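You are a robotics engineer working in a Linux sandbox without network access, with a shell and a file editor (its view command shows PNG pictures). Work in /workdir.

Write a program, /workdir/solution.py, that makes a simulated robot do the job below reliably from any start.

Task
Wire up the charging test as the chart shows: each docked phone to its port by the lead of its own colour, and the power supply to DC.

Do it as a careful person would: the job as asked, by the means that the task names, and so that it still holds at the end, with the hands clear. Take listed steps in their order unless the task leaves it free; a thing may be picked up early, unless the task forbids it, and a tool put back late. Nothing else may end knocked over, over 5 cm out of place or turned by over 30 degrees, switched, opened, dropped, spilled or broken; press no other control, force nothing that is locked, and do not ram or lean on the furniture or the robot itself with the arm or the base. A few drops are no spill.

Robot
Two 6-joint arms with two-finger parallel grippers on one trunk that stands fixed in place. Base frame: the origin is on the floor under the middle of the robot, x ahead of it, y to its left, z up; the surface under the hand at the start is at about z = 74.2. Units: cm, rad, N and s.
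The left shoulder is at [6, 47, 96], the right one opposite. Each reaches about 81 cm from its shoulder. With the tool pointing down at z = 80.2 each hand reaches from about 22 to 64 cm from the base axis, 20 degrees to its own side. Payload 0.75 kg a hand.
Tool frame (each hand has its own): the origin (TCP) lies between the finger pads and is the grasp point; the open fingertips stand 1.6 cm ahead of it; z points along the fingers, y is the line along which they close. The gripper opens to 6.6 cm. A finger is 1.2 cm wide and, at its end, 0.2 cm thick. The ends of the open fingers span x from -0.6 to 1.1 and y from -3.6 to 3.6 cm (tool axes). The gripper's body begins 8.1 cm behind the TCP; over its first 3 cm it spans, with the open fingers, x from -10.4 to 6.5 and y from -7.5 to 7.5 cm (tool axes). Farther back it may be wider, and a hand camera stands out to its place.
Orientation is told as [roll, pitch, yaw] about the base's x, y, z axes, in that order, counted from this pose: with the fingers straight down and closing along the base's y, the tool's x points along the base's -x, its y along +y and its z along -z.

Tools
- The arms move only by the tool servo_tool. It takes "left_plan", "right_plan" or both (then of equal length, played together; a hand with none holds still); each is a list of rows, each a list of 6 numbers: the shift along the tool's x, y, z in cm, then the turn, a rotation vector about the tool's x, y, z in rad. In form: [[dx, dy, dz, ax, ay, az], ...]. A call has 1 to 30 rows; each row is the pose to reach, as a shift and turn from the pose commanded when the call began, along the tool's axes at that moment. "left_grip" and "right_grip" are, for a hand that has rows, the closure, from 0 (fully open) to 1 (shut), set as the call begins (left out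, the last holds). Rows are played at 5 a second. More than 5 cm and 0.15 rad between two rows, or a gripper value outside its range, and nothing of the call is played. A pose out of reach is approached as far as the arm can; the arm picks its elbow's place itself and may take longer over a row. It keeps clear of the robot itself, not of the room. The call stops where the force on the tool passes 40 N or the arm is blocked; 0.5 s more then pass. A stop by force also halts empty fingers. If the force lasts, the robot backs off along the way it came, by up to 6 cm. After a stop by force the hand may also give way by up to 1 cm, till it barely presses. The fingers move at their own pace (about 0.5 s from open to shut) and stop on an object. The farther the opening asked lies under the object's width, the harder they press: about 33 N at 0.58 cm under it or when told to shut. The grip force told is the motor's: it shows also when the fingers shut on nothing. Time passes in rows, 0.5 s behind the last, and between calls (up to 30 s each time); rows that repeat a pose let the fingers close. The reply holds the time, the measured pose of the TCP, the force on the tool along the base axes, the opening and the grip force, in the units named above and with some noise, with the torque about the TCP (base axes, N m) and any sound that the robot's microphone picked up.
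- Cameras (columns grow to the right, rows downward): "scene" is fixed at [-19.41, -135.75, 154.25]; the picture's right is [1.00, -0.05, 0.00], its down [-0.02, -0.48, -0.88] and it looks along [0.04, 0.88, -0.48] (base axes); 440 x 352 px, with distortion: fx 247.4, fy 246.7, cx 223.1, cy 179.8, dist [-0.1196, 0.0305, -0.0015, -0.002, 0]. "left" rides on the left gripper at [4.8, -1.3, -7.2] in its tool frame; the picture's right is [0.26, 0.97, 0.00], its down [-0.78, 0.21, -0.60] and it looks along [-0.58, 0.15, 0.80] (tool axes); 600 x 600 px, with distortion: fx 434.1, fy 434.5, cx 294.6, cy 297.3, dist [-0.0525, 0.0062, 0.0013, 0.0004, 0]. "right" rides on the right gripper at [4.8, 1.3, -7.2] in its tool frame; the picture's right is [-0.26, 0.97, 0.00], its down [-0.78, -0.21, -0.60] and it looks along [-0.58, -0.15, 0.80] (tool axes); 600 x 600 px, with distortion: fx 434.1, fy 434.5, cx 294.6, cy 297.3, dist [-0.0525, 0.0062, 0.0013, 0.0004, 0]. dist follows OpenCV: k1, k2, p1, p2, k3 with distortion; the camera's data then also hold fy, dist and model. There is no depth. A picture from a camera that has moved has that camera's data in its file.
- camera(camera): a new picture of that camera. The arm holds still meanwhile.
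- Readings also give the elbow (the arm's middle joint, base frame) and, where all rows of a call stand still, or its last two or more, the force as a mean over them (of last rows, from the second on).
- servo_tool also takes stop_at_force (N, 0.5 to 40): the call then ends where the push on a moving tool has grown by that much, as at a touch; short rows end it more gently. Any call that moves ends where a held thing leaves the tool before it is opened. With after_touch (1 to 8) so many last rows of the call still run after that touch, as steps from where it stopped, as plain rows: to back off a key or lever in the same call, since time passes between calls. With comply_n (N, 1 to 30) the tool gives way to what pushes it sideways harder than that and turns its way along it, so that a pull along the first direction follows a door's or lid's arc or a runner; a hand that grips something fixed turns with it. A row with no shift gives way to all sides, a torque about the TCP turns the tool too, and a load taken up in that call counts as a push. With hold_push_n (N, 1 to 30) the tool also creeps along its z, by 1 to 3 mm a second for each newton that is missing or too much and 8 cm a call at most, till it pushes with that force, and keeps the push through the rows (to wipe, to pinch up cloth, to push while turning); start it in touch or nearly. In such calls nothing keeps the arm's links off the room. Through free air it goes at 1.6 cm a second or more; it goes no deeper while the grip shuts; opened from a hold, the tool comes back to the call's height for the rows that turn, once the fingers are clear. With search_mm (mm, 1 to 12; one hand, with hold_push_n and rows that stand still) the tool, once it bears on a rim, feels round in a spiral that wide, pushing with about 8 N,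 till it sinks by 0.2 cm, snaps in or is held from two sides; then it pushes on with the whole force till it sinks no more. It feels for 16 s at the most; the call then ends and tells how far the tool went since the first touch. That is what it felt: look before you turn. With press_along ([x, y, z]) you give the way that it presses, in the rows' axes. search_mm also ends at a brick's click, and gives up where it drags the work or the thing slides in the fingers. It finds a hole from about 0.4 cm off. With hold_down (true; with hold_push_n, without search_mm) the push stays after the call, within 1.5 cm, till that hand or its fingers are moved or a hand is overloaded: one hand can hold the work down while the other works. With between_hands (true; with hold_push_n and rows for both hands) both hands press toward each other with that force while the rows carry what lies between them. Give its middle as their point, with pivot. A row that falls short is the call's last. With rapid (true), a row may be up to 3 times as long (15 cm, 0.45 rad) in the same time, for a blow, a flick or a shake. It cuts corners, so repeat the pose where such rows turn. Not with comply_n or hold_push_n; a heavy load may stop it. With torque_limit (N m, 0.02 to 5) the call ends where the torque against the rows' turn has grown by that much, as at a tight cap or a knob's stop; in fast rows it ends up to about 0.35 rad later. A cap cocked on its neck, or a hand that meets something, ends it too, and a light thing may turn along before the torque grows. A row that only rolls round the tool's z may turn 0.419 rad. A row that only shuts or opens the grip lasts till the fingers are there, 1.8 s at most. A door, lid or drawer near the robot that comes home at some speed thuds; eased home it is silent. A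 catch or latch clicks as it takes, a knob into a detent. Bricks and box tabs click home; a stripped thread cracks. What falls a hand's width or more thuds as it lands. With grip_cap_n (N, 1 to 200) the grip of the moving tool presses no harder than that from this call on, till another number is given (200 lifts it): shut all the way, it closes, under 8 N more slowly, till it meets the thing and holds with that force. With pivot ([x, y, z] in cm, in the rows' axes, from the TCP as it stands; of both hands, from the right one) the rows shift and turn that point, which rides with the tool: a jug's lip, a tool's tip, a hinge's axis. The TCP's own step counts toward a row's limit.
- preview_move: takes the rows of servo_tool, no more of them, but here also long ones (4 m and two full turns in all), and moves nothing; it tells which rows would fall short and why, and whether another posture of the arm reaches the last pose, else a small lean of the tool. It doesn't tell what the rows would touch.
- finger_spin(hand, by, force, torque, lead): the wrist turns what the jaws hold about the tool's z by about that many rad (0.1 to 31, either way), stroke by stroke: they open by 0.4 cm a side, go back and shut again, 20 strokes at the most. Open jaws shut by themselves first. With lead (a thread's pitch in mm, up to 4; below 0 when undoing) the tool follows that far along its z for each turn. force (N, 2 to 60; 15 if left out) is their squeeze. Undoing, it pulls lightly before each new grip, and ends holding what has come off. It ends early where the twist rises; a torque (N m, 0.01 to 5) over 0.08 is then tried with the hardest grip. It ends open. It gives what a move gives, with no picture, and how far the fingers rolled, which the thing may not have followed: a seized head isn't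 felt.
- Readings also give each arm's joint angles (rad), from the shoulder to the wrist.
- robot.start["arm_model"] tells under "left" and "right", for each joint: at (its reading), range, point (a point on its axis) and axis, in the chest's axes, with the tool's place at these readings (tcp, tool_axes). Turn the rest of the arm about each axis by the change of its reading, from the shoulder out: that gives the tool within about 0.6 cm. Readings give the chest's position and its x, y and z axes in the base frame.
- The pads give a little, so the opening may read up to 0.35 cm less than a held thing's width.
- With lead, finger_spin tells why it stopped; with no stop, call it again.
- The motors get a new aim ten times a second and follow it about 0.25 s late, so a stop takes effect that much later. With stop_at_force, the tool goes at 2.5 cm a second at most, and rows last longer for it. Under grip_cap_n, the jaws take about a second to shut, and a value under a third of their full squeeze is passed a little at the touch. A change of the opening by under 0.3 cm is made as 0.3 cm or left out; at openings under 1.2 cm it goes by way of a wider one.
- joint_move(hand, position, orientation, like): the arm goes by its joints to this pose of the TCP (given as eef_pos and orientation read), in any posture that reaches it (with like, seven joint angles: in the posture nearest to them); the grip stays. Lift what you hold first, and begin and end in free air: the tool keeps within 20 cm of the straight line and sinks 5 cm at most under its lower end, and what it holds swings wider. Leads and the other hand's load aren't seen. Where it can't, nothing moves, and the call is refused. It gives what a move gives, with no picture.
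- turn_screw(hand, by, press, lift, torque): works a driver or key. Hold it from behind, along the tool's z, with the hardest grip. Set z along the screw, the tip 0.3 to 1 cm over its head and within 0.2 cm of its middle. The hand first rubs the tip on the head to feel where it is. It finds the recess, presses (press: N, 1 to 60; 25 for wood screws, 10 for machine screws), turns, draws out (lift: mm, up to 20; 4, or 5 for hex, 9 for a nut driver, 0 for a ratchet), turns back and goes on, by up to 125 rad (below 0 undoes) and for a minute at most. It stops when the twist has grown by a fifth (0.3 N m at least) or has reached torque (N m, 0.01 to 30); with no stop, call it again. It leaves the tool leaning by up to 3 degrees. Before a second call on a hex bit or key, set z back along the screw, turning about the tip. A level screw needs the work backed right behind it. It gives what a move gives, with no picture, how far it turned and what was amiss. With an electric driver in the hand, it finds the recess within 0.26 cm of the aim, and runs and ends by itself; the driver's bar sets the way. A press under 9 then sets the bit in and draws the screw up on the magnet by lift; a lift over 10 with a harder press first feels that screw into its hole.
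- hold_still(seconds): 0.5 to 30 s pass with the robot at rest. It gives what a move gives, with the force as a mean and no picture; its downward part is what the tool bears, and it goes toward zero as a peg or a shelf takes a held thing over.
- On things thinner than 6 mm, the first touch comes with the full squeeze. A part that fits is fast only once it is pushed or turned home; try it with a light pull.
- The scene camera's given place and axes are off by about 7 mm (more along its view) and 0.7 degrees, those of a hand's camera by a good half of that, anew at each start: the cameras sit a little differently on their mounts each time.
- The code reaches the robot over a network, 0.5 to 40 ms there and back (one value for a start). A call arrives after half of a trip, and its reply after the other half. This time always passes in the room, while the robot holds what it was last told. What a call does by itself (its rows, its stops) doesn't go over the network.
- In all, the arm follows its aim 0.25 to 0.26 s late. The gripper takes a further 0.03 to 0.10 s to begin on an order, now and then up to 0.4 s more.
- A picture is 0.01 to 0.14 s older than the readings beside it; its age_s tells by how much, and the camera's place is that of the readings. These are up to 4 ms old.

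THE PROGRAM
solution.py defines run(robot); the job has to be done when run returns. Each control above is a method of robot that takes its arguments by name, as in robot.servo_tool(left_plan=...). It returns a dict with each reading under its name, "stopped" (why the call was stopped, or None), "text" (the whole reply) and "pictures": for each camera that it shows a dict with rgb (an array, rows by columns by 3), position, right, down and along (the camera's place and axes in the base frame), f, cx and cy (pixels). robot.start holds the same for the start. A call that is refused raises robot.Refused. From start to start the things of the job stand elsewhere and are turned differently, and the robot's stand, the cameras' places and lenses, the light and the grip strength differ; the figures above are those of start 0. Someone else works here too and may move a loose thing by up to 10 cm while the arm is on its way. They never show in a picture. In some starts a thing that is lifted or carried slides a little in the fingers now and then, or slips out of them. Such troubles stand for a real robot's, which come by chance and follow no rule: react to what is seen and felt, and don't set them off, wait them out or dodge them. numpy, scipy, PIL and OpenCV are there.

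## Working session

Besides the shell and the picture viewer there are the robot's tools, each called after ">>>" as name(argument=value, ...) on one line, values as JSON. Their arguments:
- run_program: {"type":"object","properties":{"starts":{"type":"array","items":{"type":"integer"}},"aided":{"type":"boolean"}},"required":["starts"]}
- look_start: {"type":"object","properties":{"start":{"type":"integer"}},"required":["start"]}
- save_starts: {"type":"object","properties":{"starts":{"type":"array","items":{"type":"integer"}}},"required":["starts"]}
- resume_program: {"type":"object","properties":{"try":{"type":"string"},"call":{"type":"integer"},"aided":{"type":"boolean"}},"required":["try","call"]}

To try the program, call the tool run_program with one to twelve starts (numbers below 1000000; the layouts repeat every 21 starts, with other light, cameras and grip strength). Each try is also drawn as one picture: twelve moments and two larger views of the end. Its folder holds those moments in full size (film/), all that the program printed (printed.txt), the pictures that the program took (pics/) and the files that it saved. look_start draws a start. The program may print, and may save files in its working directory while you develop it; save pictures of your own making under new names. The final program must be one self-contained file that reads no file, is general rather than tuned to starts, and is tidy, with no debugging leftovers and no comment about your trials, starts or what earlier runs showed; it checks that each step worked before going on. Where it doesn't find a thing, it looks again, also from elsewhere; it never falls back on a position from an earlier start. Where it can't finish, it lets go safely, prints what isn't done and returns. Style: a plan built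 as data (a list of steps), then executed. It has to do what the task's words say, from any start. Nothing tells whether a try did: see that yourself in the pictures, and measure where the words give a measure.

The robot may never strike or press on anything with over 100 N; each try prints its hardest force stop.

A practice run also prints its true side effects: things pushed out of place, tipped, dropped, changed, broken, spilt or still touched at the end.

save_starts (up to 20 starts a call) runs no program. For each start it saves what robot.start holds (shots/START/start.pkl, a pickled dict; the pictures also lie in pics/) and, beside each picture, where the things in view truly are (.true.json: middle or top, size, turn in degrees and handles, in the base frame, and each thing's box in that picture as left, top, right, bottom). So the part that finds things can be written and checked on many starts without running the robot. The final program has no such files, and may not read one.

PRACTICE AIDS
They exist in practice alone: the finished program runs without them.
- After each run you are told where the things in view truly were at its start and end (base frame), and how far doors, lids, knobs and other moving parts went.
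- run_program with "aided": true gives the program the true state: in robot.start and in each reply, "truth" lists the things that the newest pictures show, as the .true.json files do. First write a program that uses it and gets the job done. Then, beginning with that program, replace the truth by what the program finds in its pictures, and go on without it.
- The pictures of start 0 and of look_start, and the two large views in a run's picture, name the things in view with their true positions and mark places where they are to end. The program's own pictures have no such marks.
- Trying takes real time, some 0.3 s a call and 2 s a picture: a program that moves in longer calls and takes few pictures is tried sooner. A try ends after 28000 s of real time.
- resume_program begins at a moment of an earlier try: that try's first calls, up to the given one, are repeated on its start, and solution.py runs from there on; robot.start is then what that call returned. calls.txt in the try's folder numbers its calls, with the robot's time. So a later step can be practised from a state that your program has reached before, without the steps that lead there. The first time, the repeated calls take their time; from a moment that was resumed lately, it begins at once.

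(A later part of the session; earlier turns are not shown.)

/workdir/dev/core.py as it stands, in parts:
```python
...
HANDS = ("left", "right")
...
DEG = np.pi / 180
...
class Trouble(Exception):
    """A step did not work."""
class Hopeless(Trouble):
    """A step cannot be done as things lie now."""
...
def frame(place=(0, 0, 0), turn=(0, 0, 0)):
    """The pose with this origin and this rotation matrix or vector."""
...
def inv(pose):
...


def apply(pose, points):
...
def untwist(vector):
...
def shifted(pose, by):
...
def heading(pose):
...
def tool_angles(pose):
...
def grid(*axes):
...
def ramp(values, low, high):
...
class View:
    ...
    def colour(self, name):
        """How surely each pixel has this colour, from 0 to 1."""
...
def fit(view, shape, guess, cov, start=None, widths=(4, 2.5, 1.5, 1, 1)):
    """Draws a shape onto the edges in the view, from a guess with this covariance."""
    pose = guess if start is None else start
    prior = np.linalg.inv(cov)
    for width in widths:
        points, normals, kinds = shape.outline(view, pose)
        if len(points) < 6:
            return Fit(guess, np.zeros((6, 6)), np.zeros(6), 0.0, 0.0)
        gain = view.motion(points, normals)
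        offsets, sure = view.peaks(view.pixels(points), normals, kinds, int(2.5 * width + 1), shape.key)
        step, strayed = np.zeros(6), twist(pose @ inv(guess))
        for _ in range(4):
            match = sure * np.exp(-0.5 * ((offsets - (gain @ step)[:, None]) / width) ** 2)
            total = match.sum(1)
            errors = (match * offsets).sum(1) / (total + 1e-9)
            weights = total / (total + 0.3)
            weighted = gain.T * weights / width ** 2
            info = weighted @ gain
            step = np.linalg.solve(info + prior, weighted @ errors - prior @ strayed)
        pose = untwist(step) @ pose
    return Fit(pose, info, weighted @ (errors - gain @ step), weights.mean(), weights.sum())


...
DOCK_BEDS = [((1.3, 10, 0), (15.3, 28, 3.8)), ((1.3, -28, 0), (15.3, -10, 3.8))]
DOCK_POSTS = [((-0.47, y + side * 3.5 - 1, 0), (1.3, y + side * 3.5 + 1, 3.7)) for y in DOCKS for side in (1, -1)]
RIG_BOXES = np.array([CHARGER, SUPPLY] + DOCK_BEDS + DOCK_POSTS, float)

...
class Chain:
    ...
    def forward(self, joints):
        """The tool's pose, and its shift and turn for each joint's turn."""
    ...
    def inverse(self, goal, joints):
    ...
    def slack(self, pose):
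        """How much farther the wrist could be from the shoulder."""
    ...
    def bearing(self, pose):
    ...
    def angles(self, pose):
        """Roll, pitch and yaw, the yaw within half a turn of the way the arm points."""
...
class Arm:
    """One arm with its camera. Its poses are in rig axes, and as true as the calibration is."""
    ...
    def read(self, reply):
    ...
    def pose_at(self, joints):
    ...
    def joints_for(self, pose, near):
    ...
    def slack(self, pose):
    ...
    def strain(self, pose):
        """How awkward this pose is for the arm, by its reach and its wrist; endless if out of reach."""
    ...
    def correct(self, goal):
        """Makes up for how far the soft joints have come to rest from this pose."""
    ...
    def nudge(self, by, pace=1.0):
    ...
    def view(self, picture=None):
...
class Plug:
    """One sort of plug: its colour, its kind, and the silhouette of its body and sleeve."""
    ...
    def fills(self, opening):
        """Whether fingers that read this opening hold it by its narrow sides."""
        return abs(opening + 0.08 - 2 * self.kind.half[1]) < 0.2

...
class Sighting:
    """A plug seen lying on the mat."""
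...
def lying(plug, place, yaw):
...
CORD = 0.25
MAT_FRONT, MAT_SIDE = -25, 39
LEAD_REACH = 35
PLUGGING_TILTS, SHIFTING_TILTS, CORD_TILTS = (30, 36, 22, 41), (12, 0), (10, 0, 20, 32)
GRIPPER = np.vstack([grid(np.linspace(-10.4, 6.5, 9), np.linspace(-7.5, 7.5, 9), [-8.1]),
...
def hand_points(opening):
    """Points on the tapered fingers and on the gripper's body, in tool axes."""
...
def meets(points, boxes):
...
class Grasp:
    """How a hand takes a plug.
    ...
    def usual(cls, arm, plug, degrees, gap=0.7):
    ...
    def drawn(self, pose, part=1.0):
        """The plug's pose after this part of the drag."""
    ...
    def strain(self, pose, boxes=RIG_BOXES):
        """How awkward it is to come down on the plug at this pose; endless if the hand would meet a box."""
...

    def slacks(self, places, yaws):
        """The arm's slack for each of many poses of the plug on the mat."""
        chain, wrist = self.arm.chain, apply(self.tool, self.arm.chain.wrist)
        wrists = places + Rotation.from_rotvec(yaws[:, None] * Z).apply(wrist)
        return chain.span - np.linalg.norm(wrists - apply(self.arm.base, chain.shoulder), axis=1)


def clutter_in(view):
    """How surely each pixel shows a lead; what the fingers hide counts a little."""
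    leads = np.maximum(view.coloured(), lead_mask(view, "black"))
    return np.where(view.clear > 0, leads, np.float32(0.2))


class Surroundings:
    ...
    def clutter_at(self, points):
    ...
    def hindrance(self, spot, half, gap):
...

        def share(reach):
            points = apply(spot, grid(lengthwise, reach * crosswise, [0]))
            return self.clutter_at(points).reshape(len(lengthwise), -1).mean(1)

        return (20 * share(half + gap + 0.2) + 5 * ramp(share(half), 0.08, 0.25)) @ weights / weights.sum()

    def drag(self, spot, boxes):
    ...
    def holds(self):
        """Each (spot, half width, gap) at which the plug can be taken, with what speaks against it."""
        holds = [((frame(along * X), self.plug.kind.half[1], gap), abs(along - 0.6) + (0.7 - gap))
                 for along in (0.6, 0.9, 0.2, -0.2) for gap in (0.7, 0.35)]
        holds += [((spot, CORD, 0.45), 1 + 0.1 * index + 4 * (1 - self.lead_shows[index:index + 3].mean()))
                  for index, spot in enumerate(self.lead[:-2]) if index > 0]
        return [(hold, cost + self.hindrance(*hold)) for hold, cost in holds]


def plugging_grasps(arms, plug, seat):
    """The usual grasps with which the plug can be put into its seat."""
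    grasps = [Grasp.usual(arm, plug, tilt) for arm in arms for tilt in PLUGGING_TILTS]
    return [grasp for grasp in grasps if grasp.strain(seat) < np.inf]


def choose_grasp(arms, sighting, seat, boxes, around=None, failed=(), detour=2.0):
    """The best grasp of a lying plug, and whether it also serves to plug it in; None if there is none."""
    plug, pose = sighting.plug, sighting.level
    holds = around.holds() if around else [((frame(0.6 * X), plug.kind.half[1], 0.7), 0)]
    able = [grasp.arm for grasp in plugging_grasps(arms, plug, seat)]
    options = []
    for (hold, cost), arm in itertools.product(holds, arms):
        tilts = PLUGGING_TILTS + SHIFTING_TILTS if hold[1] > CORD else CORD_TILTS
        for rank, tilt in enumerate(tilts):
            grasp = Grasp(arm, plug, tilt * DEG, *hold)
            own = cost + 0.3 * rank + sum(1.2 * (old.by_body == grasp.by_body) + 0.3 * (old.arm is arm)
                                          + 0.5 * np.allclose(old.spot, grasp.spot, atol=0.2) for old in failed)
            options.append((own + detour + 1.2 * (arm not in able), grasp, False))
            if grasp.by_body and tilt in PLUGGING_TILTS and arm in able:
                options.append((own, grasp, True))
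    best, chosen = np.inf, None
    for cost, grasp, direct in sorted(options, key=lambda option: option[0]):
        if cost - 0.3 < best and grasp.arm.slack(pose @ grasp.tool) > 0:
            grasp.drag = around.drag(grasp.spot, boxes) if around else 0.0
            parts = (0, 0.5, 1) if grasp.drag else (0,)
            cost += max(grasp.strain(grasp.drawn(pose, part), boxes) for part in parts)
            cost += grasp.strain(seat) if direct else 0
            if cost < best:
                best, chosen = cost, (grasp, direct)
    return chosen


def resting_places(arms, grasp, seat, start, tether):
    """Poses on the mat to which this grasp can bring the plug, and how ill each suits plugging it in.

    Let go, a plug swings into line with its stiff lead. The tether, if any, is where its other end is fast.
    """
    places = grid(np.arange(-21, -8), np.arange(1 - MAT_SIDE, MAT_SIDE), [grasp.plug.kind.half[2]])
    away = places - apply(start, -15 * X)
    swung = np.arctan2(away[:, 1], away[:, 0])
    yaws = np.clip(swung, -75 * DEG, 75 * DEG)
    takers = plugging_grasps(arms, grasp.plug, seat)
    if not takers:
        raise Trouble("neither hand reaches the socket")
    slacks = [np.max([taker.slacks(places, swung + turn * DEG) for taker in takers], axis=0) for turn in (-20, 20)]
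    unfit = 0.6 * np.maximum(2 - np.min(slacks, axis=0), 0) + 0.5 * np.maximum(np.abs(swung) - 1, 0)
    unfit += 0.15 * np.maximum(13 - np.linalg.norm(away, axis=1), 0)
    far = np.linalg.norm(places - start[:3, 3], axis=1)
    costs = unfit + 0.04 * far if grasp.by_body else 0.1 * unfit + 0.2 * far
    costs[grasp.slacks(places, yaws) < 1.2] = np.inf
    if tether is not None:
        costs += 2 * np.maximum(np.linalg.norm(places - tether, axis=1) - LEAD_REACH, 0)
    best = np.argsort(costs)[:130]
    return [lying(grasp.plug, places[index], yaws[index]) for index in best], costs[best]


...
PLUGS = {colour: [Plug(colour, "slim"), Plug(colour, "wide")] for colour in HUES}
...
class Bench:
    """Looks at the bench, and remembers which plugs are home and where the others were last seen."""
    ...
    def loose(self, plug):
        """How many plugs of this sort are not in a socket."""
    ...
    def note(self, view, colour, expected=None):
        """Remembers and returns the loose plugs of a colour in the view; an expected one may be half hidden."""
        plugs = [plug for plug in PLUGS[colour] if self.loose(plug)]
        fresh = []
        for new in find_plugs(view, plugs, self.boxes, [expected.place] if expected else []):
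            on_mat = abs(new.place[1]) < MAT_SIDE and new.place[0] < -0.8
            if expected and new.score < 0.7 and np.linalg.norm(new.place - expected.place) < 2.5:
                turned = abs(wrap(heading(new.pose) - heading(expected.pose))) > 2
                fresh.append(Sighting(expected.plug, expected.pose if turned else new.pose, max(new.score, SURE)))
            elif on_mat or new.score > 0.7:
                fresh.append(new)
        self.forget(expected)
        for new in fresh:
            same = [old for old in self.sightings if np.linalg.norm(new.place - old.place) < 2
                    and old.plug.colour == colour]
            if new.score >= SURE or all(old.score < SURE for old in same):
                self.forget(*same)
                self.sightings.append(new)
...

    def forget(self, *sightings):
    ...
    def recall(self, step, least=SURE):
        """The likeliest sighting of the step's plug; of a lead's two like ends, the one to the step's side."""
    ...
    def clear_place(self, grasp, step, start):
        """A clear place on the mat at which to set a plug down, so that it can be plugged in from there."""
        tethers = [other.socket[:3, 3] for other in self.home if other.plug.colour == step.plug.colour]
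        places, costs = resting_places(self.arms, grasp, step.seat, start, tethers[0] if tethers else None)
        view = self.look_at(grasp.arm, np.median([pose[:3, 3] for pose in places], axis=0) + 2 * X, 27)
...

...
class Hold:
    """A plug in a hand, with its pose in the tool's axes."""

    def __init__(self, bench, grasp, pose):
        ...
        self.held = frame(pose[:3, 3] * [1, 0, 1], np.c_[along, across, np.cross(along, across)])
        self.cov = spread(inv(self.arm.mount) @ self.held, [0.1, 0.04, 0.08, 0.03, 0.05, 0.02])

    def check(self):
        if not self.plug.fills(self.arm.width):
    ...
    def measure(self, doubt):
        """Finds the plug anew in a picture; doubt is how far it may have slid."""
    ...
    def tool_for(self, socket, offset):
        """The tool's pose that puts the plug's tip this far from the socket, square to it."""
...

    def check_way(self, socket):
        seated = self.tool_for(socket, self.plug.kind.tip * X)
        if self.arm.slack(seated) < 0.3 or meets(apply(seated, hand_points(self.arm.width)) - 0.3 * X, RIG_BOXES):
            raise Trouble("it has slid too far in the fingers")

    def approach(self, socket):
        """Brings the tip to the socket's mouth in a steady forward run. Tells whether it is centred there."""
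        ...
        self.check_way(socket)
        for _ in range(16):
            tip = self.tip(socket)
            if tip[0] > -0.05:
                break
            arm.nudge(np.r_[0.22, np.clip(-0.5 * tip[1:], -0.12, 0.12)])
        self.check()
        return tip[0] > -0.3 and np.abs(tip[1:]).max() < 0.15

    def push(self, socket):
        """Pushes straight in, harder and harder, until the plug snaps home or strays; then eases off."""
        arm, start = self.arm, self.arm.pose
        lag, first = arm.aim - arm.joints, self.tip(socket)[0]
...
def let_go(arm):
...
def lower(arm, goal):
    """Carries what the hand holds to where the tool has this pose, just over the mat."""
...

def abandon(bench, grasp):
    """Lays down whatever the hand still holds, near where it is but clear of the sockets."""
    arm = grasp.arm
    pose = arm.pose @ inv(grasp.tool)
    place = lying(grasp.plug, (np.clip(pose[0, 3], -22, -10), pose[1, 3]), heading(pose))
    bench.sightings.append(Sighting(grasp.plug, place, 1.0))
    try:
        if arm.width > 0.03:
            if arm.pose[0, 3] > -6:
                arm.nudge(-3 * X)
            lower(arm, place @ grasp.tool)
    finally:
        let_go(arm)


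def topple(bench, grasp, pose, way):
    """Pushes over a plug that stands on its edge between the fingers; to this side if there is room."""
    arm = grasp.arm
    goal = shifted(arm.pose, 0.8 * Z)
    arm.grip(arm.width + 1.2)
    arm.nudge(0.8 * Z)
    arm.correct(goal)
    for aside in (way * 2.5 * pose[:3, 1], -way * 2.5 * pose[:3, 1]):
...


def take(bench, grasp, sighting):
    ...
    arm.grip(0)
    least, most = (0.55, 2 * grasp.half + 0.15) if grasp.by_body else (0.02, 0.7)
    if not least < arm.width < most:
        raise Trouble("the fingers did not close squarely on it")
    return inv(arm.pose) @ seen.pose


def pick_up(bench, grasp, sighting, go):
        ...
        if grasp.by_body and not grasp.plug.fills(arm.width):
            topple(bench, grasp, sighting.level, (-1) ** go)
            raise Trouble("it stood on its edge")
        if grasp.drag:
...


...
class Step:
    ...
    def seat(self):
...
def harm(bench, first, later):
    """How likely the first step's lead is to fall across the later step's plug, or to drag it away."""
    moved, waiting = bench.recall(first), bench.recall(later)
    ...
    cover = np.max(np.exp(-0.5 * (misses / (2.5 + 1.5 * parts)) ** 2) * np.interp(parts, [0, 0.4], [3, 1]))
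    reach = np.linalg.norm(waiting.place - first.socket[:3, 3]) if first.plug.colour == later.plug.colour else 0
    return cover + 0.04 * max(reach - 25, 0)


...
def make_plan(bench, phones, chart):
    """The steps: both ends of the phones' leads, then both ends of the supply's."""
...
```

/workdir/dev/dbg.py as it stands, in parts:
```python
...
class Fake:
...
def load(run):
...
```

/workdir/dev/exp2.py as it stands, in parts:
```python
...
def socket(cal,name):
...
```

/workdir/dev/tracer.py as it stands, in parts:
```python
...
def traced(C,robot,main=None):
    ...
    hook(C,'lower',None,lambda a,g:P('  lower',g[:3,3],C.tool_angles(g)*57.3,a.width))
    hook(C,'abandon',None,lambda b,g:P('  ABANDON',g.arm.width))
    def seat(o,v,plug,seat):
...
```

View /workdir/dev/z.png

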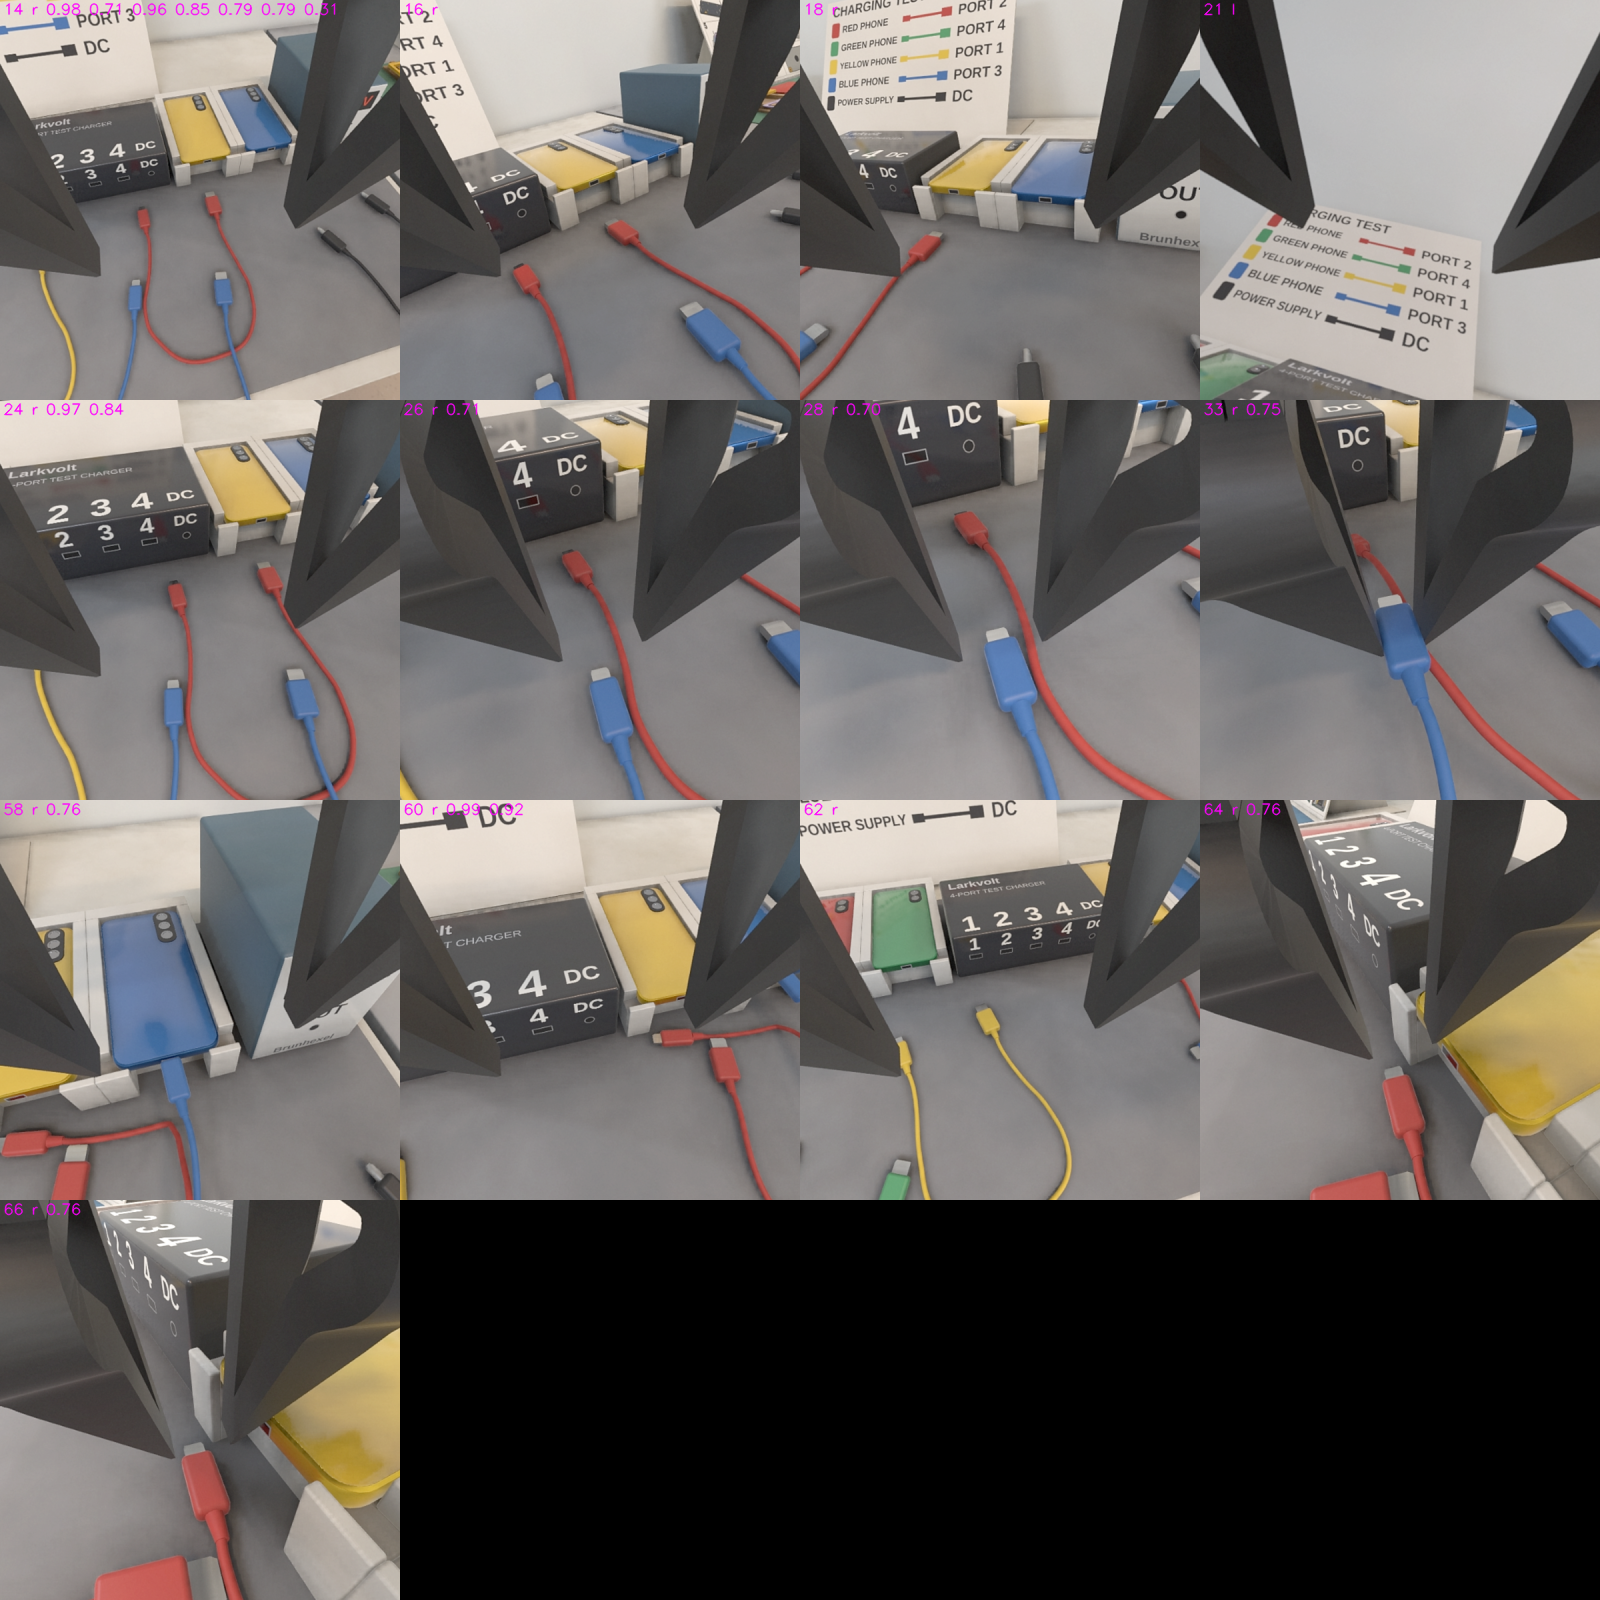

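```bash
cd /workdir/dev; awk '$1>=24 && $1<=47' ../runs/022_start6/out.txt | sed 's/  */ /g; s/ plug//g' | cut -c1-160; RAW=1 CROP=100,200,500,600 python3 show.py 022_start6 3 400 33-47; python3 - <<'E'
from dbg import *
log,st,pic=load('022_start6')
print([(i,log[i][2]['right_width']) for i in range(29,56)])
E
```

```text
 24 seen blue wide -16.2 -11.8 -10 (0.97) blue slim -14.5 -2.7 -10 (0.84)
 24 pick right tilt 8 spot [0.6 0. ] gap 0.7 drag 0.0 [-14.47 -2.68 0.47 -2.94 0.78 -10.16]
 26 fit blue slim wide 0.71 moved [-0.01 0.01 -0.07 0.95 1.73 -0.22] 
 28 fit blue slim wide 0.7 moved [ 0.03 0.02 -0.01 -0.25 -0.78 -0.14] 
 32 gripped 1.22 [-0.01 0.11 0.05 -1.88 1.45 -0.21]
 33 fit blue slim 0.75 moved [ 0.06 -0.01 -0.01 0.2 -0.7 -0.57] 
 35 fit blue slim 0.73 moved [ 0.04 -0.01 0.11 0.75 0.17 0.02] 
 38 fit blue slim 0.73 moved [-0.02 -0.01 0.01 -0.35 0.35 -0.15] 
 47 approach True [-0.03 0.02 -0.07] slack 16.6
[33, 35, 38]Traceback (most recent call last):
  File "<stdin>", line 3, in <module>
KeyError: 'right_width'
```

View /workdir/dev/z.png

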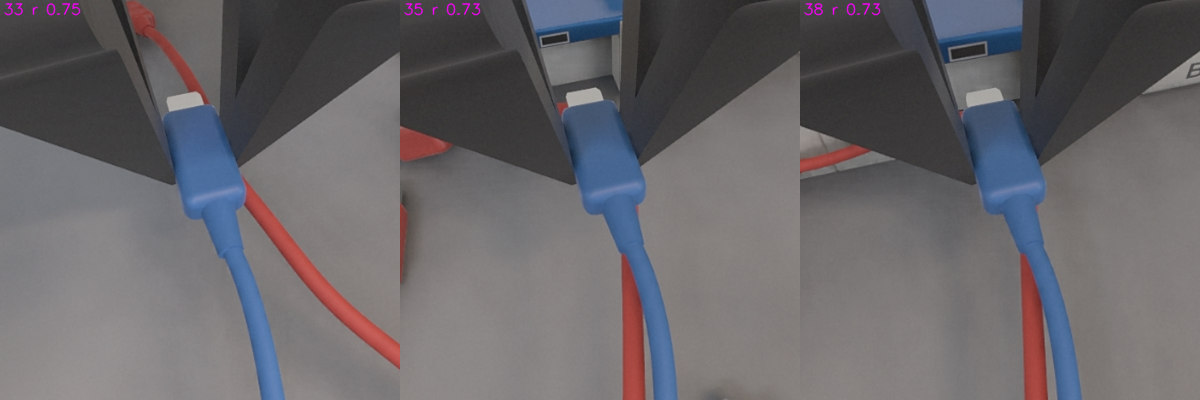

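```bash
cd /workdir/dev; cat wrap.py | head -30; cat > t14.py <<'E'
from dbg import *
import sys
def trace(run,lo,hi):
    log,st,pic=load(run); R=pickle.load(open(f'/workdir/runs/{run}/rec.pkl','rb')); arms={h:Arm(Fake(st),h) for h in HANDS}
    aim={h:a.chain.forward(a.joints)[0] for h,a in arms.items()}; rig=R[-1]['rig']; first=None
    for i,(name,k,o) in enumerate(log[:hi+1]):
        if name!='servo_tool': continue
        for h,a in arms.items():
            if h+'_plan' in k:
                a.read(o); aim[h]=a.chain.forward(a.joints)[0] if o['stopped'] else aim[h]@untwist(np.array(k[h+'_plan'][-1]))
                if i>=lo:
                    q=a.chain.inverse(aim[h],a.joints); p=(inv(rig)@a.chain.forward(a.joints)[0])[:3,3]; c=(inv(rig)@aim[h])[:3,3]
                    if first is None: first=p.copy(),a.joints.copy()
                    print(i,h[0],'pos',p-first[0],'lag',c-p,'q',((a.joints-first[1])*1000).round().astype(int),'qlag',((q-a.joints)*1000).round().astype(int))
for a in sys.argv[1:]:
    r,lo,hi=a.split(':'); trace(r,int(lo),int(hi)); print()
E
python3 t14.py 021_start0:245:257 022_start1:123:134 022_start1:35:45
```

```text
import pickle, time
class Logged:
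    def __init__(s,robot):
        s._r=robot; s.start=robot.start; s.Refused=robot.Refused; s.log=[('start',{},s.strip(robot.start))]; s.truth={}; s.note(robot.start)
    def strip(s,o): return {**o,'pictures':{h:{k:v for k,v in p.items() if k!='rgb'} for h,p in o.get('pictures',{}).items()}}
    def note(s,o):
        t=o.get('truth')
        if t: s.last_truth=t
    def __getattr__(s,name):
        f=getattr(s._r,name)
        def call(**k):
            o=f(**k); s.log.append((name,k,s.strip(o))); s.note(o); return o
        return call
    def save(s): pickle.dump(s.log,open('log.pkl','wb'))
245 r pos [0. 0. 0.] lag [ 0.11 -0.06 -0.37] q [0 0 0 0 0 0] qlag [ -5   8   2 -10 -13   5]
247 r pos [ 0.18  0.02 -0.05] lag [ 0.15 -0.09 -0.37] q [-3  4 -6  3  0 -5] qlag [ -6   8   2 -10 -14   4]
248 r pos [ 0.49  0.01 -0.1 ] lag [ 0.05 -0.11 -0.35] q [ -9   9 -14   7  -3 -14] qlag [ -4   6   4 -11 -12   5]
249 r pos [ 0.68 -0.02 -0.12] lag [ 0.09 -0.1  -0.33] q [-13  12 -19   9  -4 -21] qlag [ -5   6   2  -9 -12   3]
250 r pos [ 0.91  0.01 -0.09] lag [ 0.08 -0.14 -0.35] q [-16  15 -27  15  -3 -32] qlag [ -5   6   4 -10 -12   5]
251 r pos [ 1.06 -0.07 -0.14] lag [ 0.15 -0.09 -0.31] q [-20  18 -29  16  -5 -35] qlag [ -5   7   0  -6 -10  -1]
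252 r pos [ 1.3   0.   -0.09] lag [ 0.12 -0.15 -0.35] q [-23  21 -39  24  -2 -47] qlag [ -6   7   2  -8 -12   2]
253 r pos [ 1.42  0.06 -0.18] lag [ 0.21 -0.23 -0.27] q [-25  26 -45  25  -4 -51] qlag [ -8   5   1  -4 -10  -3]
254 r pos [ 1.68  0.05 -0.15] lag [ 0.18 -0.28 -0.26] q [-29  29 -52  31  -3 -62] qlag [ -8   4   4  -5 -11  -2]
255 r pos [ 1.73  0.05 -0.14] lag [ 0.35 -0.33 -0.25] q [-30  30 -53  32  -4 -66] qlag [-12   6  -1  -2 -10  -7]
256 r pos [ 1.81  0.   -0.12] lag [ 0.48 -0.34 -0.26] q [-33  30 -57  44  -3 -83] qlag [-13   8  -2  -9 -12   1]
257 r pos [ 1.91  0.11 -0.22] lag [ 0.6  -0.48 -0.15] q [-34  35 -64  48  -3 -89] qlag [-17   5  -2  -8 -11  -2]

124 r pos [0. 0. 0.] lag [ 0.28 -0.2  -0.23] q [0 0 0 0 0 0] qlag [ -6   9 -10  -1   6  -5]
125 r pos [ 0.26  0.04 -0.06] lag [ 0.24 -0.28 -0.15] q [ -3   8 -15   1   6  -4] qlag [-6  5 -4 -1  5 -5]
126 r pos [ 0.51 -0.02 -0.01] lag [ 0.21 -0.27 -0.16] q [ -7  12 -23   2  10  -9] qlag [-5  4 -3 -1  4 -5]
127 r pos [0.73 0.03 0.14] lag [ 0.21 -0.35 -0.29] q [-10  17 -38   3  20 -13] qlag [-6  4  2 -2  0 -5]
128 r pos [ 0.94 -0.08  0.07] lag [ 0.22 -0.28 -0.28] q [-14  20 -41   3  20 -18] qlag [-6  6 -3 -2  2 -4]
129 r pos [ 1.18 -0.12  0.04] lag [ 0.19 -0.23 -0.27] q [-18  26 -53   5  25 -21] qlag [-4  6 -3 -2  2 -5]
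130 r pos [ 1.31 -0.02 -0.01] lag [ 0.29 -0.31 -0.22] q [-19  34 -66   6  31 -25] qlag [-6  6 -3 -3  2 -4]
131 r pos [ 1.55 -0.09 -0.03] lag [ 0.27 -0.27 -0.18] q [-23  38 -73   6  33 -29] qlag [-6  6 -6 -2  5 -5]
132 r pos [ 1.68  0.06 -0.  ] lag [ 0.36 -0.4  -0.18] q [-23  45 -90   8  43 -32] qlag [-8  4 -2 -3  2 -6]
133 r pos [1.69 0.06 0.01] lag [ 0.57 -0.47 -0.17] q [-24  46 -92  10  45 -36] qlag [-11   7  -7  -5   3  -6]
134 r pos [1.74 0.09 0.02] lag [ 0.73 -0.56 -0.17] q [ -25   51 -103   12   54  -40] qlag [-14   6  -5  -6  -2  -7]

36 l pos [0. 0. 0.] lag [0.25 0.33 0.  ] q [0 0 0 0 0 0] qlag [ -5   4  -7 -10   2  -2]
37 l pos [0.2  0.03 0.1 ] lag [ 0.27  0.35 -0.1 ] q [ -2   3 -10   1   7  -3] qlag [ -5   6  -7 -10   0  -2]
38 l pos [0.39 0.12 0.01] lag [ 0.3   0.28 -0.07] q [ -5   9 -19   2   9  -6] qlag [ -4   7 -10 -10   2  -1]
39 l pos [ 0.62  0.09 -0.08] lag [0.28 0.3  0.01] q [ -5  18 -31   2  13  -7] qlag [ -4   5  -9 -10   3  -1]
40 l pos [0.86 0.09 0.07] lag [ 0.27  0.29 -0.1 ] q [ -7  21 -44   3  23 -10] qlag [ -4   7  -8 -11   1   0]
41 l pos [1.02 0.12 0.05] lag [ 0.32  0.26 -0.12] q [ -8  26 -53   4  26 -12] qlag [ -3   9 -12 -11   2   0]
42 l pos [ 1.25  0.08 -0.06] lag [ 0.31  0.29 -0.04] q [ -9  35 -66   4  30 -13] qlag [ -4   7 -11 -11   4   0]
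43 l pos [ 1.44  0.05 -0.01] lag [ 0.33  0.32 -0.06] q [-10  41 -79   6  40 -17] qlag [ -4   7 -10 -12   0   2]
44 l pos [ 1.65  0.01 -0.02] lag [ 0.35  0.39 -0.05] q [-10  48 -92   6  47 -19] qlag [ -5   6  -9 -12  -1   1]
45 l pos [ 1.79 -0.01 -0.06] lag [ 0.42  0.44 -0.  ] q [ -11   53 -101    7   50  -20] qlag [ -7   7 -12 -12   2   0]
```

```bash
cd /workdir/dev; cat > t15.py <<'E'
import glob,re,sys,numpy as np
np.set_printoptions(precision=2,suppress=True,linewidth=200)
A={}
for pat in sys.argv[1:]:
  for f in sorted(glob.glob(f'/workdir/runs/{pat}*/out.txt')):
    for l in open(f):
        if ' pick ' in l: arm=l.split()[2]; tilt=int(l.split()[4])
        if '== STEP' in l: kind=l.split()[4]
        if ' approach ' in l: e=np.array(l[l.index('[')+1:l.index(']')].split(),float); A.setdefault((arm,'approach'),[]).append(e)
        if ' push ' in l:
            t=[np.array(x.split(':')[1].split(','),float) for x in l.split()[3:]]
            ok=l.split()[2]=='True'
            if ok: A.setdefault((arm,'first'),[]).append(t[0]); A.setdefault((arm,'end'),[]).append(t[-1])
            else: print('fail',f.split('/')[3],l.split()[0],arm,kind,tilt,e,t[0],t[-1])
for k,v in sorted(A.items()): v=np.array(v); print(k,len(v),v.mean(0),v.std(0),v[:,1].min(),v[:,1].max())
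E
python3 t15.py 021_start0 021_start1 022 017
```

```text
fail 021_start0 299 right slim 30 [-0.03  0.13 -0.01] [ 0.01  0.17 -0.09] [ 0.04  0.22 -0.15]
('left', 'approach') 25 [ 0.03 -0.08 -0.02] [0.05 0.04 0.04] -0.18 -0.02
('left', 'end') 24 [0.74 0.01 0.02] [0.13 0.04 0.06] -0.06 0.08
('left', 'first') 24 [ 0.12 -0.04 -0.01] [0.06 0.05 0.04] -0.12 0.08
('right', 'approach') 38 [ 0.01  0.08 -0.03] [0.05 0.07 0.05] -0.13 0.21
('right', 'end') 31 [ 0.8  -0.01  0.01] [0.14 0.03 0.07] -0.08 0.05
('right', 'first') 31 [ 0.1   0.05 -0.02] [0.08 0.06 0.04] -0.08 0.15
```

```bash
cd /workdir/dev; cp -r src src_021; python3 - <<'E'
import re
def sub(f,a,b,n=1):
    s=open(f).read(); assert s.count(a)>=1,(f,a); open(f,'w').write(s.replace(a,b) if n==0 else s.replace(a,b,n))
# phones as obstacles
sub('src/3_shapes.py',"""DOCK_POSTS = [""","""PHONE_ENDS = [((0, 10, 3.0), (1.5, 28, 3.8)), ((0, -28, 3.0), (1.5, -10, 3.8))]
DOCK_POSTS = [""")
sub('src/3_shapes.py',"DOCK_BEDS + DOCK_POSTS","DOCK_BEDS + PHONE_ENDS + DOCK_POSTS")
# strict fills
sub('src/6_plugs.py',"return abs(opening + 0.08 - 2 * self.kind.half[1]) < 0.2","return -0.25 < opening - 2 * self.kind.half[1] < 0.03")
W='src/8_ways.py'
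sub(W,"""LEAD_REACH = 35
PLUGGING_TILTS, SHIFTING_TILTS, CORD_TILTS = (30, 36, 22, 41), (12, 0), (10, 0, 20, 32)""",
"""SLACK_LEAD, TAUT_LEAD = 20, 35
BODY_TILTS, CORD_TILTS, CORD_ROLLS = (30, 36, 22, 41, 12, 3), (10, 0, 20, 32), (0, 22, -22)""")
sub(W,"return np.where(view.clear > 0, leads, np.float32(0.2))","return np.where(view.clear > 0, leads, np.float32(0.07))")
sub(W,"""        def share(reach):
            points = apply(spot, grid(lengthwise, reach * crosswise, [0]))
            return self.clutter_at(points).reshape(len(lengthwise), -1).mean(1)

        return (20 * share(half + gap + 0.2) + 5 * ramp(share(half), 0.08, 0.25)) @ weights / weights.sum()
""","""        def blocked(reach):
            points = apply(spot, grid(lengthwise, reach * crosswise, [0]))
            widths = 2 * reach * self.clutter_at(points).reshape(len(lengthwise), -1).mean(1)
            return weights * ramp(widths, 0.06, 0.4)

        wide, narrow = blocked(half + gap + 0.2), blocked(half)
        return 4 * wide.max() + 4 * wide.mean() + 4 * narrow.mean()
""")
sub(W,"""        holds += [((spot, CORD, 0.45), 1 + 0.1 * index + 4 * (1 - self.lead_shows[index:index + 3].mean()))
                  for index, spot in enumerate(self.lead[:-2]) if index > 0]
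""","""        for index, roll in itertools.product(range(1, len(self.lead) - 2), CORD_ROLLS):
            cost = 1 + 0.1 * index + 0.08 * abs(roll) + 4 * (1 - self.lead_shows[index:index + 3].mean())
            holds.append(((self.lead[index] @ frame(turn=roll * DEG * X), CORD, 0.45), cost))
""")
sub(W,"for arm in arms for tilt in PLUGGING_TILTS]\n    return [grasp for grasp in grasps if grasp.strain(seat) < np.inf]",
      "for arm in arms for tilt in BODY_TILTS]\n    return [grasp for grasp in grasps if grasp.plugging_strain(seat) < np.inf]")
sub(W,"""    def slacks(self, places, yaws):""","""    def plugging_strain(self, seat):
        return self.strain(shifted(seat, 0.15 * X))

    def slacks(self, places, yaws):""")
sub(W,"""        tilts = PLUGGING_TILTS + SHIFTING_TILTS if hold[1] > CORD else CORD_TILTS
        for rank, tilt in enumerate(tilts):""","""        for rank, tilt in enumerate(BODY_TILTS if hold[1] > CORD else CORD_TILTS):""")
sub(W,"if grasp.by_body and tilt in PLUGGING_TILTS and arm in able:","if grasp.by_body and arm in able:")
sub(W,"cost += grasp.strain(seat) if direct else 0","cost += grasp.plugging_strain(seat) if direct else 0")
s=open(W).read(); i=s.index('def resting_places')
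s=s[:i]+'''def prospects(arms, plug, seat, start):
    """Places on the mat, how the plug would head if brought to each, and how ill that suits plugging it in.

    Let go, a plug swings into line with its stiff lead.
    """
    places = grid(np.arange(-21, -8), np.arange(1 - MAT_SIDE, MAT_SIDE), [plug.kind.half[2]])
    away = places - apply(start, -15 * X)
    swung = np.arctan2(away[:, 1], away[:, 0])
    takers = plugging_grasps(arms, plug, seat)
    if not takers:
        raise Hopeless("neither hand reaches the socket")
    slacks = [np.max([taker.slacks(places, swung + turn * DEG) for taker in takers], axis=0) for turn in (-20, 20)]
    unfit = 0.6 * np.maximum(3 - np.min(slacks, axis=0), 0) + 0.5 * np.maximum(np.abs(swung) - 1, 0)
    return places, swung, unfit + 0.15 * np.maximum(13 - np.linalg.norm(away, axis=1), 0)


def handover(arms, sighting, seat):
    """Where a plug will have to be set down on the way to its seat; None if one hand can do it all."""
    takers = plugging_grasps(arms, sighting.plug, seat)
    if not takers or any(taker.arm.slack(sighting.level @ taker.tool) > 3 for taker in takers):
        return None
    places, _, unfit = prospects(arms, sighting.plug, seat, sighting.level)
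    return places[np.argmin(unfit + 0.04 * np.linalg.norm(places - sighting.place, axis=1))]


def resting_places(arms, grasp, seat, start, tethers):
    """The poses on the mat to which this grasp may best bring the plug, and what speaks against each.

    A tether is where the lead's other end is fast. Far from it, a looped lead twists the plug onto its edge.
    """
    places, swung, unfit = prospects(arms, grasp.plug, seat, start)
    yaws = np.clip(swung, -75 * DEG, 75 * DEG)
    far = np.linalg.norm(places - start[:3, 3], axis=1)
    costs = unfit + 0.04 * far if grasp.by_body else 0.1 * unfit + 0.2 * far
    costs[grasp.slacks(places, yaws) < 1.2] = np.inf
    for tether in tethers:
        spans = np.linalg.norm(places - tether, axis=1)
        costs += 0.12 * np.maximum(spans - SLACK_LEAD, 0) + 2 * np.maximum(spans - TAUT_LEAD, 0)
    best = np.argsort(costs)[:130]
    return [lying(grasp.plug, places[index], yaws[index]) for index in best], costs[best]


'''
open(W,'w').write(s)
J='src/9_job.py'
sub(J,"start, tethers[0] if tethers else None)","start, tethers)")
sub(J,"""            same = [old for old in self.sightings if np.linalg.norm(new.place - old.place) < 2
                    and old.plug.colour == colour]
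""","""            only = new.score > 0.8 and self.loose(new.plug) == 1
            same = [old for old in self.sightings if old.plug.colour == colour
                    and (np.linalg.norm(new.place - old.place) < 2 or only and old.plug is new.plug)]
""")
sub(J,"""        for new in fresh:
            only""","""        for new in reversed(fresh):
            only""")
sub(J,"""    def check_way(self, socket):
        seated = self.tool_for(socket, self.plug.kind.tip * X)
        if self.arm.slack(seated) < 0.3 or meets(apply(seated, hand_points(self.arm.width)) - 0.3 * X, RIG_BOXES):
            raise Trouble("it has slid too far in the fingers")
""","""    def check_way(self, socket):
        seated = self.tool_for(socket, self.plug.kind.tip * X)
        blocked = meets(apply(seated, hand_points(self.arm.width)) - 0.3 * X, RIG_BOXES)
        if blocked or self.arm.slack(seated) < 0.3 or tool_angles(seated)[1] < -50 * DEG:
            raise Trouble("it has slid too far in the fingers")
""")
sub(J,"""        for _ in range(16):
            tip = self.tip(socket)
            if tip[0] > -0.05:
                break
            arm.nudge(np.r_[0.22, np.clip(-0.5 * tip[1:], -0.12, 0.12)])
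        self.check()
        return tip[0] > -0.3 and np.abs(tip[1:]).max() < 0.15
""","""        tip = self.tip(socket)
        for _ in range(16):
            arm.nudge(np.r_[0.22, np.clip(0.5 * (self.lean - tip[1:]), -0.12, 0.12)])
            before, tip = tip, self.tip(socket)
            if tip[0] > -0.05 or -0.2 < tip[0] < before[0] + 0.08:
                break
        self.check()
        self.lean -= 0.5 * np.clip(tip[1:], -0.15, 0.15)
        return tip[0] > -0.3 and np.abs(tip[1:]).max() < 0.15
""")
sub(J,"""[0.1, 0.04, 0.08, 0.03, 0.05, 0.02])
""","""[0.1, 0.04, 0.08, 0.03, 0.05, 0.02])
        self.lean = np.array([0.06 * self.arm.side, 0.02])
""")
sub(J,'''    """A plug in a hand, with its pose in the tool's axes."""''','''    """A plug in a hand, with its pose in the tool's axes; lean makes up for the way the arm yields at a touch."""''')
sub(J,"""        for _ in range(4):
            self.measure(0.04)""","""        for _ in range(5):
            self.measure(0.04)""")
sub(J,'''def abandon(bench, grasp):
    """Lays down whatever the hand still holds, near where it is but clear of the sockets."""
    arm = grasp.arm
    pose = arm.pose @ inv(grasp.tool)
    place = lying(grasp.plug, (np.clip(pose[0, 3], -22, -10), pose[1, 3]), heading(pose))
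    bench.sightings.append(Sighting(grasp.plug, place, 1.0))
    try:
        if arm.width > 0.03:
            if arm.pose[0, 3] > -6:
                arm.nudge(-3 * X)
            lower(arm, place @ grasp.tool)
    finally:
        let_go(arm)
''','''def abandon(bench, grasp, start):
    """Lays whatever the hand still holds back where it came from, but clear of the sockets."""
    arm, held = grasp.arm, grasp.arm.width > 0.03
    pose = start @ frame(-1.5 * X) if held else arm.pose @ inv(grasp.tool)
    place = lying(grasp.plug, (np.clip(pose[0, 3], -22, -8), pose[1, 3]), heading(pose))
    bench.sightings.append(Sighting(grasp.plug, place, 1.0))
    try:
        if held:
            if arm.pose[0, 3] > -6:
                arm.nudge(-3 * X)
            lower(arm, place @ grasp.tool)
    finally:
        let_go(arm)
''')
sub(J,'''def topple(bench, grasp, pose, way):
    """Pushes over a plug that stands on its edge between the fingers; to this side if there is room."""
    arm = grasp.arm
    goal = shifted(arm.pose, 0.8 * Z)
''','''def flatten(bench, grasp, pose, way):
    """Slackens the twisted lead of a plug held askew, and pushes it over to this side if it stands on its edge."""
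    arm, back = grasp.arm, -3 * pose[:3, 0]
    if grasp.strain(shifted(pose, back), bench.boxes) < np.inf and pose[0, 3] + back[0] > MAT_FRONT:
        arm.nudge(back + 0.2 * Z)
    if arm.width > 2 * grasp.half:
        return
    goal = shifted(arm.pose, 0.7 * Z)
''')
sub(J,"""    arm.nudge(0.8 * Z)
    arm.correct(goal)""","""    arm.nudge(0.7 * Z)
    arm.correct(goal)""")
sub(J,"least, most = (0.55, 2 * grasp.half + 0.15) if grasp.by_body else (0.02, 0.7)","least, most = (0.55, 2 * grasp.half + 0.6) if grasp.by_body else (0.02, 0.7)")
sub(J,'''raise Trouble("the fingers did not close squarely on it")''','''raise Trouble("the fingers did not close on it")''')
sub(J,"""            topple(bench, grasp, sighting.level, (-1) ** go)
            raise Trouble("it stood on its edge")""","""            flatten(bench, grasp, sighting.level, (-1) ** go)
            raise Trouble("it did not lie flat")""")
sub(J,"""    reach = np.linalg.norm(waiting.place - first.socket[:3, 3]) if first.plug.colour == later.plug.colour else 0
    return cover + 0.04 * max(reach - 25, 0)
""","""    if first.plug.colour != later.plug.colour:
        return cover
    stop = handover(bench.arms, waiting, later.seat)
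    twist_risk = 0 if stop is None else 0.5 + 1.5 * ramp(np.linalg.norm(stop - first.socket[:3, 3]), 15, 25)
    return cover + twist_risk + 0.04 * max(np.linalg.norm(waiting.place - first.socket[:3, 3]) - 25, 0)
""")
sub(J,"""fall across the later step's plug, or to drag it away.""","""fall across the later step's plug, to twist it or to drag it away.""")
sub(J,"""    arm = grasp.arm
    place = None if direct else bench.clear_place(grasp, step, grasp.drawn(sighting.level))""","""    arm, start = grasp.arm, grasp.drawn(sighting.level)
    place = None if direct else bench.clear_place(grasp, step, start)""")
sub(J,"        abandon(bench, grasp)\n","        abandon(bench, grasp, start)\n")
sub('tracer.py',"lambda b,g:P('  ABANDON'","lambda b,g,*a:P('  ABANDON'")
E
sh build.sh; cat > t16.py <<'E'
from dbg import *
import core as C
L=pickle.load(open('layouts.pkl','rb'))
ph=dict(red=23.5,green=14.5,yellow=-14.5,blue=-23.5); ch=dict(red='2',green='4',yellow='1',blue='3')
for s,(state,P) in L.items():
    st=pickle.load(open(f'/workdir/shots/{s}/start.pkl','rb')); b=Bench(Fake(st)); b.calibration.state[:4]=state
    for a in b.arms: a.base=inv(b.calibration.rig)
    for c,k,T in P:
        plug=[p for p in PLUGS[c] if p.name==k][0]; b.sightings.append(Sighting(plug,lying(plug,T[:3,3],heading(T)),1))
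    t=time.time(); plan=make_plan(b,ph,ch); t=time.time()-t; out=[]
    for step in plan:
        S=b.recall(step); n=step.plug.colour[0]+step.plug.name[0] if step.stage==1 else step.name[-2:]
        if S is None: out.append(n+'?'); continue
        r=choose_grasp(b.arms,S,step.seat,b.boxes)
        if r is None: out.append(n+'NONE'); continue
        g,d=r
        if not d:
            try: R,c=resting_places(b.arms,g,step.seat,S.level,[o.socket[:3,3] for o in b.home if o.plug.colour==step.plug.colour]); n+='(%s %.0f c%.1f)'%(g.arm.name[0],np.linalg.norm((R[0]-S.level)[:3,3]),c[0])
            except Trouble as e: n+='(HOPELESS)'
        elif g.tilt<.3: n+='/%.0f'%(g.tilt/DEG)
        out.append(n); b.home.append(step); b.forget(S)
    print(s,'%.1fs'%t,*out)
E
python3 t16.py
```

```text
0 0.3s bs yw rsNONE rw bw ys(l 7 c0.3) gw(l 28 c1.2) gs DCNONE ly
1 0.3s rs rw bw bs gw ys(l 25 c1.1) yw gs DC ly
2 0.3s bs(l 10 c0.4) rs rw bw ys(l 33 c1.5) yw gs gw DC ly?
3 0.3s yw bs rs(r 14 c0.7) rw bw ys gw(l 22 c0.9) gs DCNONE ly
4 0.3s rs rw bw bs ys(l 24 c1.0) yw gs gw DC ly
5 0.3s rw bw bs ys(l 14 c0.5) rs yw gw(l 29 c1.4) gs DC ly
6 0.3s bs yw rs(r 23 c1.1) bw rw gw(l 12 c0.5) ys(l 11 c0.4) gs DC ly
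7 0.3s bs(l 14 c0.6) rw bw gw ys rs yw gs DCNONE ly
8 0.3s bs ys rs yw rw bw gw(l 24 c1.0) gs DC ly
9 0.3s rs yw rw bw(r 20 c0.8) bs ys(l 11 c0.4) gw gs DCNONE ly
10 0.3s bs rw ys(l 13 c0.5) gw(l 21 c0.9) gs rsNONE yw bw DC ly
11 0.2s rs rw bw bs gw ys(l 26 c1.2) yw gs DC ly
12 0.3s rs(r 21 c1.0) rw bw bs gw yw(l 8 c0.3) ys(l 12 c0.5) gs(HOPELESS) DC ly
13 0.3s bw bs ys(l 3 c0.1) rw gw(l 23 c0.9) rs yw gs DC ly
14 0.1s rw? bw ys gw rs yw gs bs? DC(r 18 c0.8) ly
15 0.3s bw bs ys(l 27 c1.3) rs yw rw gw(l 35 c1.6) gs DC ly
16 0.3s bs gw yw gs rw(r 22 c1.0) ys(l 25 c1.2) rs(r 6 c0.2) bw DC ly
17 0.3s bs rs ys(l 9 c0.4) yw rw bw gw(l 29 c1.3) gs DC ly
18 0.3s bs rw bw ys(l 31 c1.4) yw gwNONE rs gs DC ly?
19 0.3s bs rs(r 21 c1.0) yw rw bw ys gw(l 21 c0.9) gs DCNONE ly
20 0.3s rs rw bw bs gw(l 21 c0.9) ys(l 24 c1.0) yw gs DC ly
```

```bash
cd /workdir/dev; cat > t17.py <<'E'
from dbg import *
import json
L=pickle.load(open('layouts.pkl','rb'))
for s,(state,P) in L.items():
    st=pickle.load(open(f'/workdir/shots/{s}/start.pkl','rb')); b=Bench(Fake(st)); b.calibration.state[:4]=state
    for a in b.arms: a.base=inv(b.calibration.rig)
    for n,y,k in [('g',14.5,'slim'),('y',-14.5,'slim'),('r',23.5,'slim'),('b',-23.5,'slim'),('1',7,'wide'),('2',3.5,'wide'),('3',0,'wide'),('4',-3.5,'wide'),('DC',-7,'round'),('OUT',-33.5,'round')]:
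        plug=Plug('red',k); seat=frame((-plug.kind.half[0],y,3.3))
        S=np.array([[a.slack(seat@Grasp.usual(a,plug,t).tool) for t in (30,36,41,46,52)] for a in b.arms])
        if S[:,:3].max()<2.5: print(s,state,n,*S.round(1))
E
python3 t17.py
```

```text
2 [54.61  9.36 74.16  0.14] DC [0.7 1.6 2.3 2.9 3.5] [-0.6  0.8  1.8  2.7  3.6]
12 [ 56.29 -14.82  74.11  -0.18] g [-1.1  0.4  1.5  2.5  3.5] [-3.2 -2.3 -1.6 -1.1 -0.5]
19 [ 57.1  -13.88  74.15  -0.13] g [-0.7  0.7  1.8  2.7  3.7] [-3.6 -2.6 -1.9 -1.3 -0.6]
```

```bash
cd /workdir/dev; cat > t18.py <<'E'
from dbg import *
L=pickle.load(open('layouts.pkl','rb'))
for s,y,k in [(12,14.5,'slim'),(19,14.5,'slim'),(2,-7,'round')]:
    state,P=L[s]
    st=pickle.load(open(f'/workdir/shots/{s}/start.pkl','rb')); b=Bench(Fake(st)); b.calibration.state[:4]=state
    for a in b.arms: a.base=inv(b.calibration.rig)
    plug=Plug('red',k); seat=frame((-plug.kind.half[0],y,3.3)); a=b.arms[0]
    for t in (36,41,46,50):
        g=Grasp.usual(a,plug,t); pose=seat@g.tool; goal=inv(a.base)@pose; bearing=a.chain.bearing(goal)
        usual=np.array([-a.side*bearing,.5,1.2,0,1.,a.side*(a.chain.angles(goal)[2]-bearing)])
        q=a.joints_for(pose,usual); print(s,t,'%.1f'%a.slack(pose),q,'%.3f'%np.abs(a.pose_at(q)-pose).max(),g.plugging_strain(seat))
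E
python3 t18.py
```

```text
12 36 0.4 [ 0.85  1.27  0.43 -0.46  0.97  0.85] 0.000 inf
12 41 1.5 [ 0.87  1.19  0.65 -0.61  0.82  1.  ] 0.000 inf
12 46 2.5 [ 0.88  1.14  0.78 -0.79  0.72  1.18] 0.000 0.2647903258900368
12 50 3.2 [ 0.89  1.13  0.85 -0.95  0.67  1.34] 0.000 -0.031148222920917946
19 36 0.7 [ 0.85  1.24  0.51 -0.49  0.96  0.91] 0.000 inf
19 41 1.8 [ 0.86  1.17  0.68 -0.64  0.83  1.06] 0.000 0.6406898648855864
19 46 2.7 [ 0.88  1.13  0.8  -0.81  0.74  1.24] 0.000 0.15609793688041015
19 50 3.4 [ 0.89  1.12  0.87 -0.97  0.7   1.39] 0.000 -0.0329643044026205
2 36 1.6 [ 0.91  1.16  0.66 -0.62  1.07  1.29] 0.000 0.7024965838466323
2 41 2.3 [ 0.93  1.13  0.75 -0.75  1.01  1.4 ] 0.000 0.3489784488690856
2 46 2.9 [ 0.95  1.12  0.82 -0.88  0.98  1.53] 0.000 0.0502940997360448
2 50 3.3 [ 0.97  1.12  0.86 -0.99  0.96  1.62] 0.000 -0.03228393962758361
```

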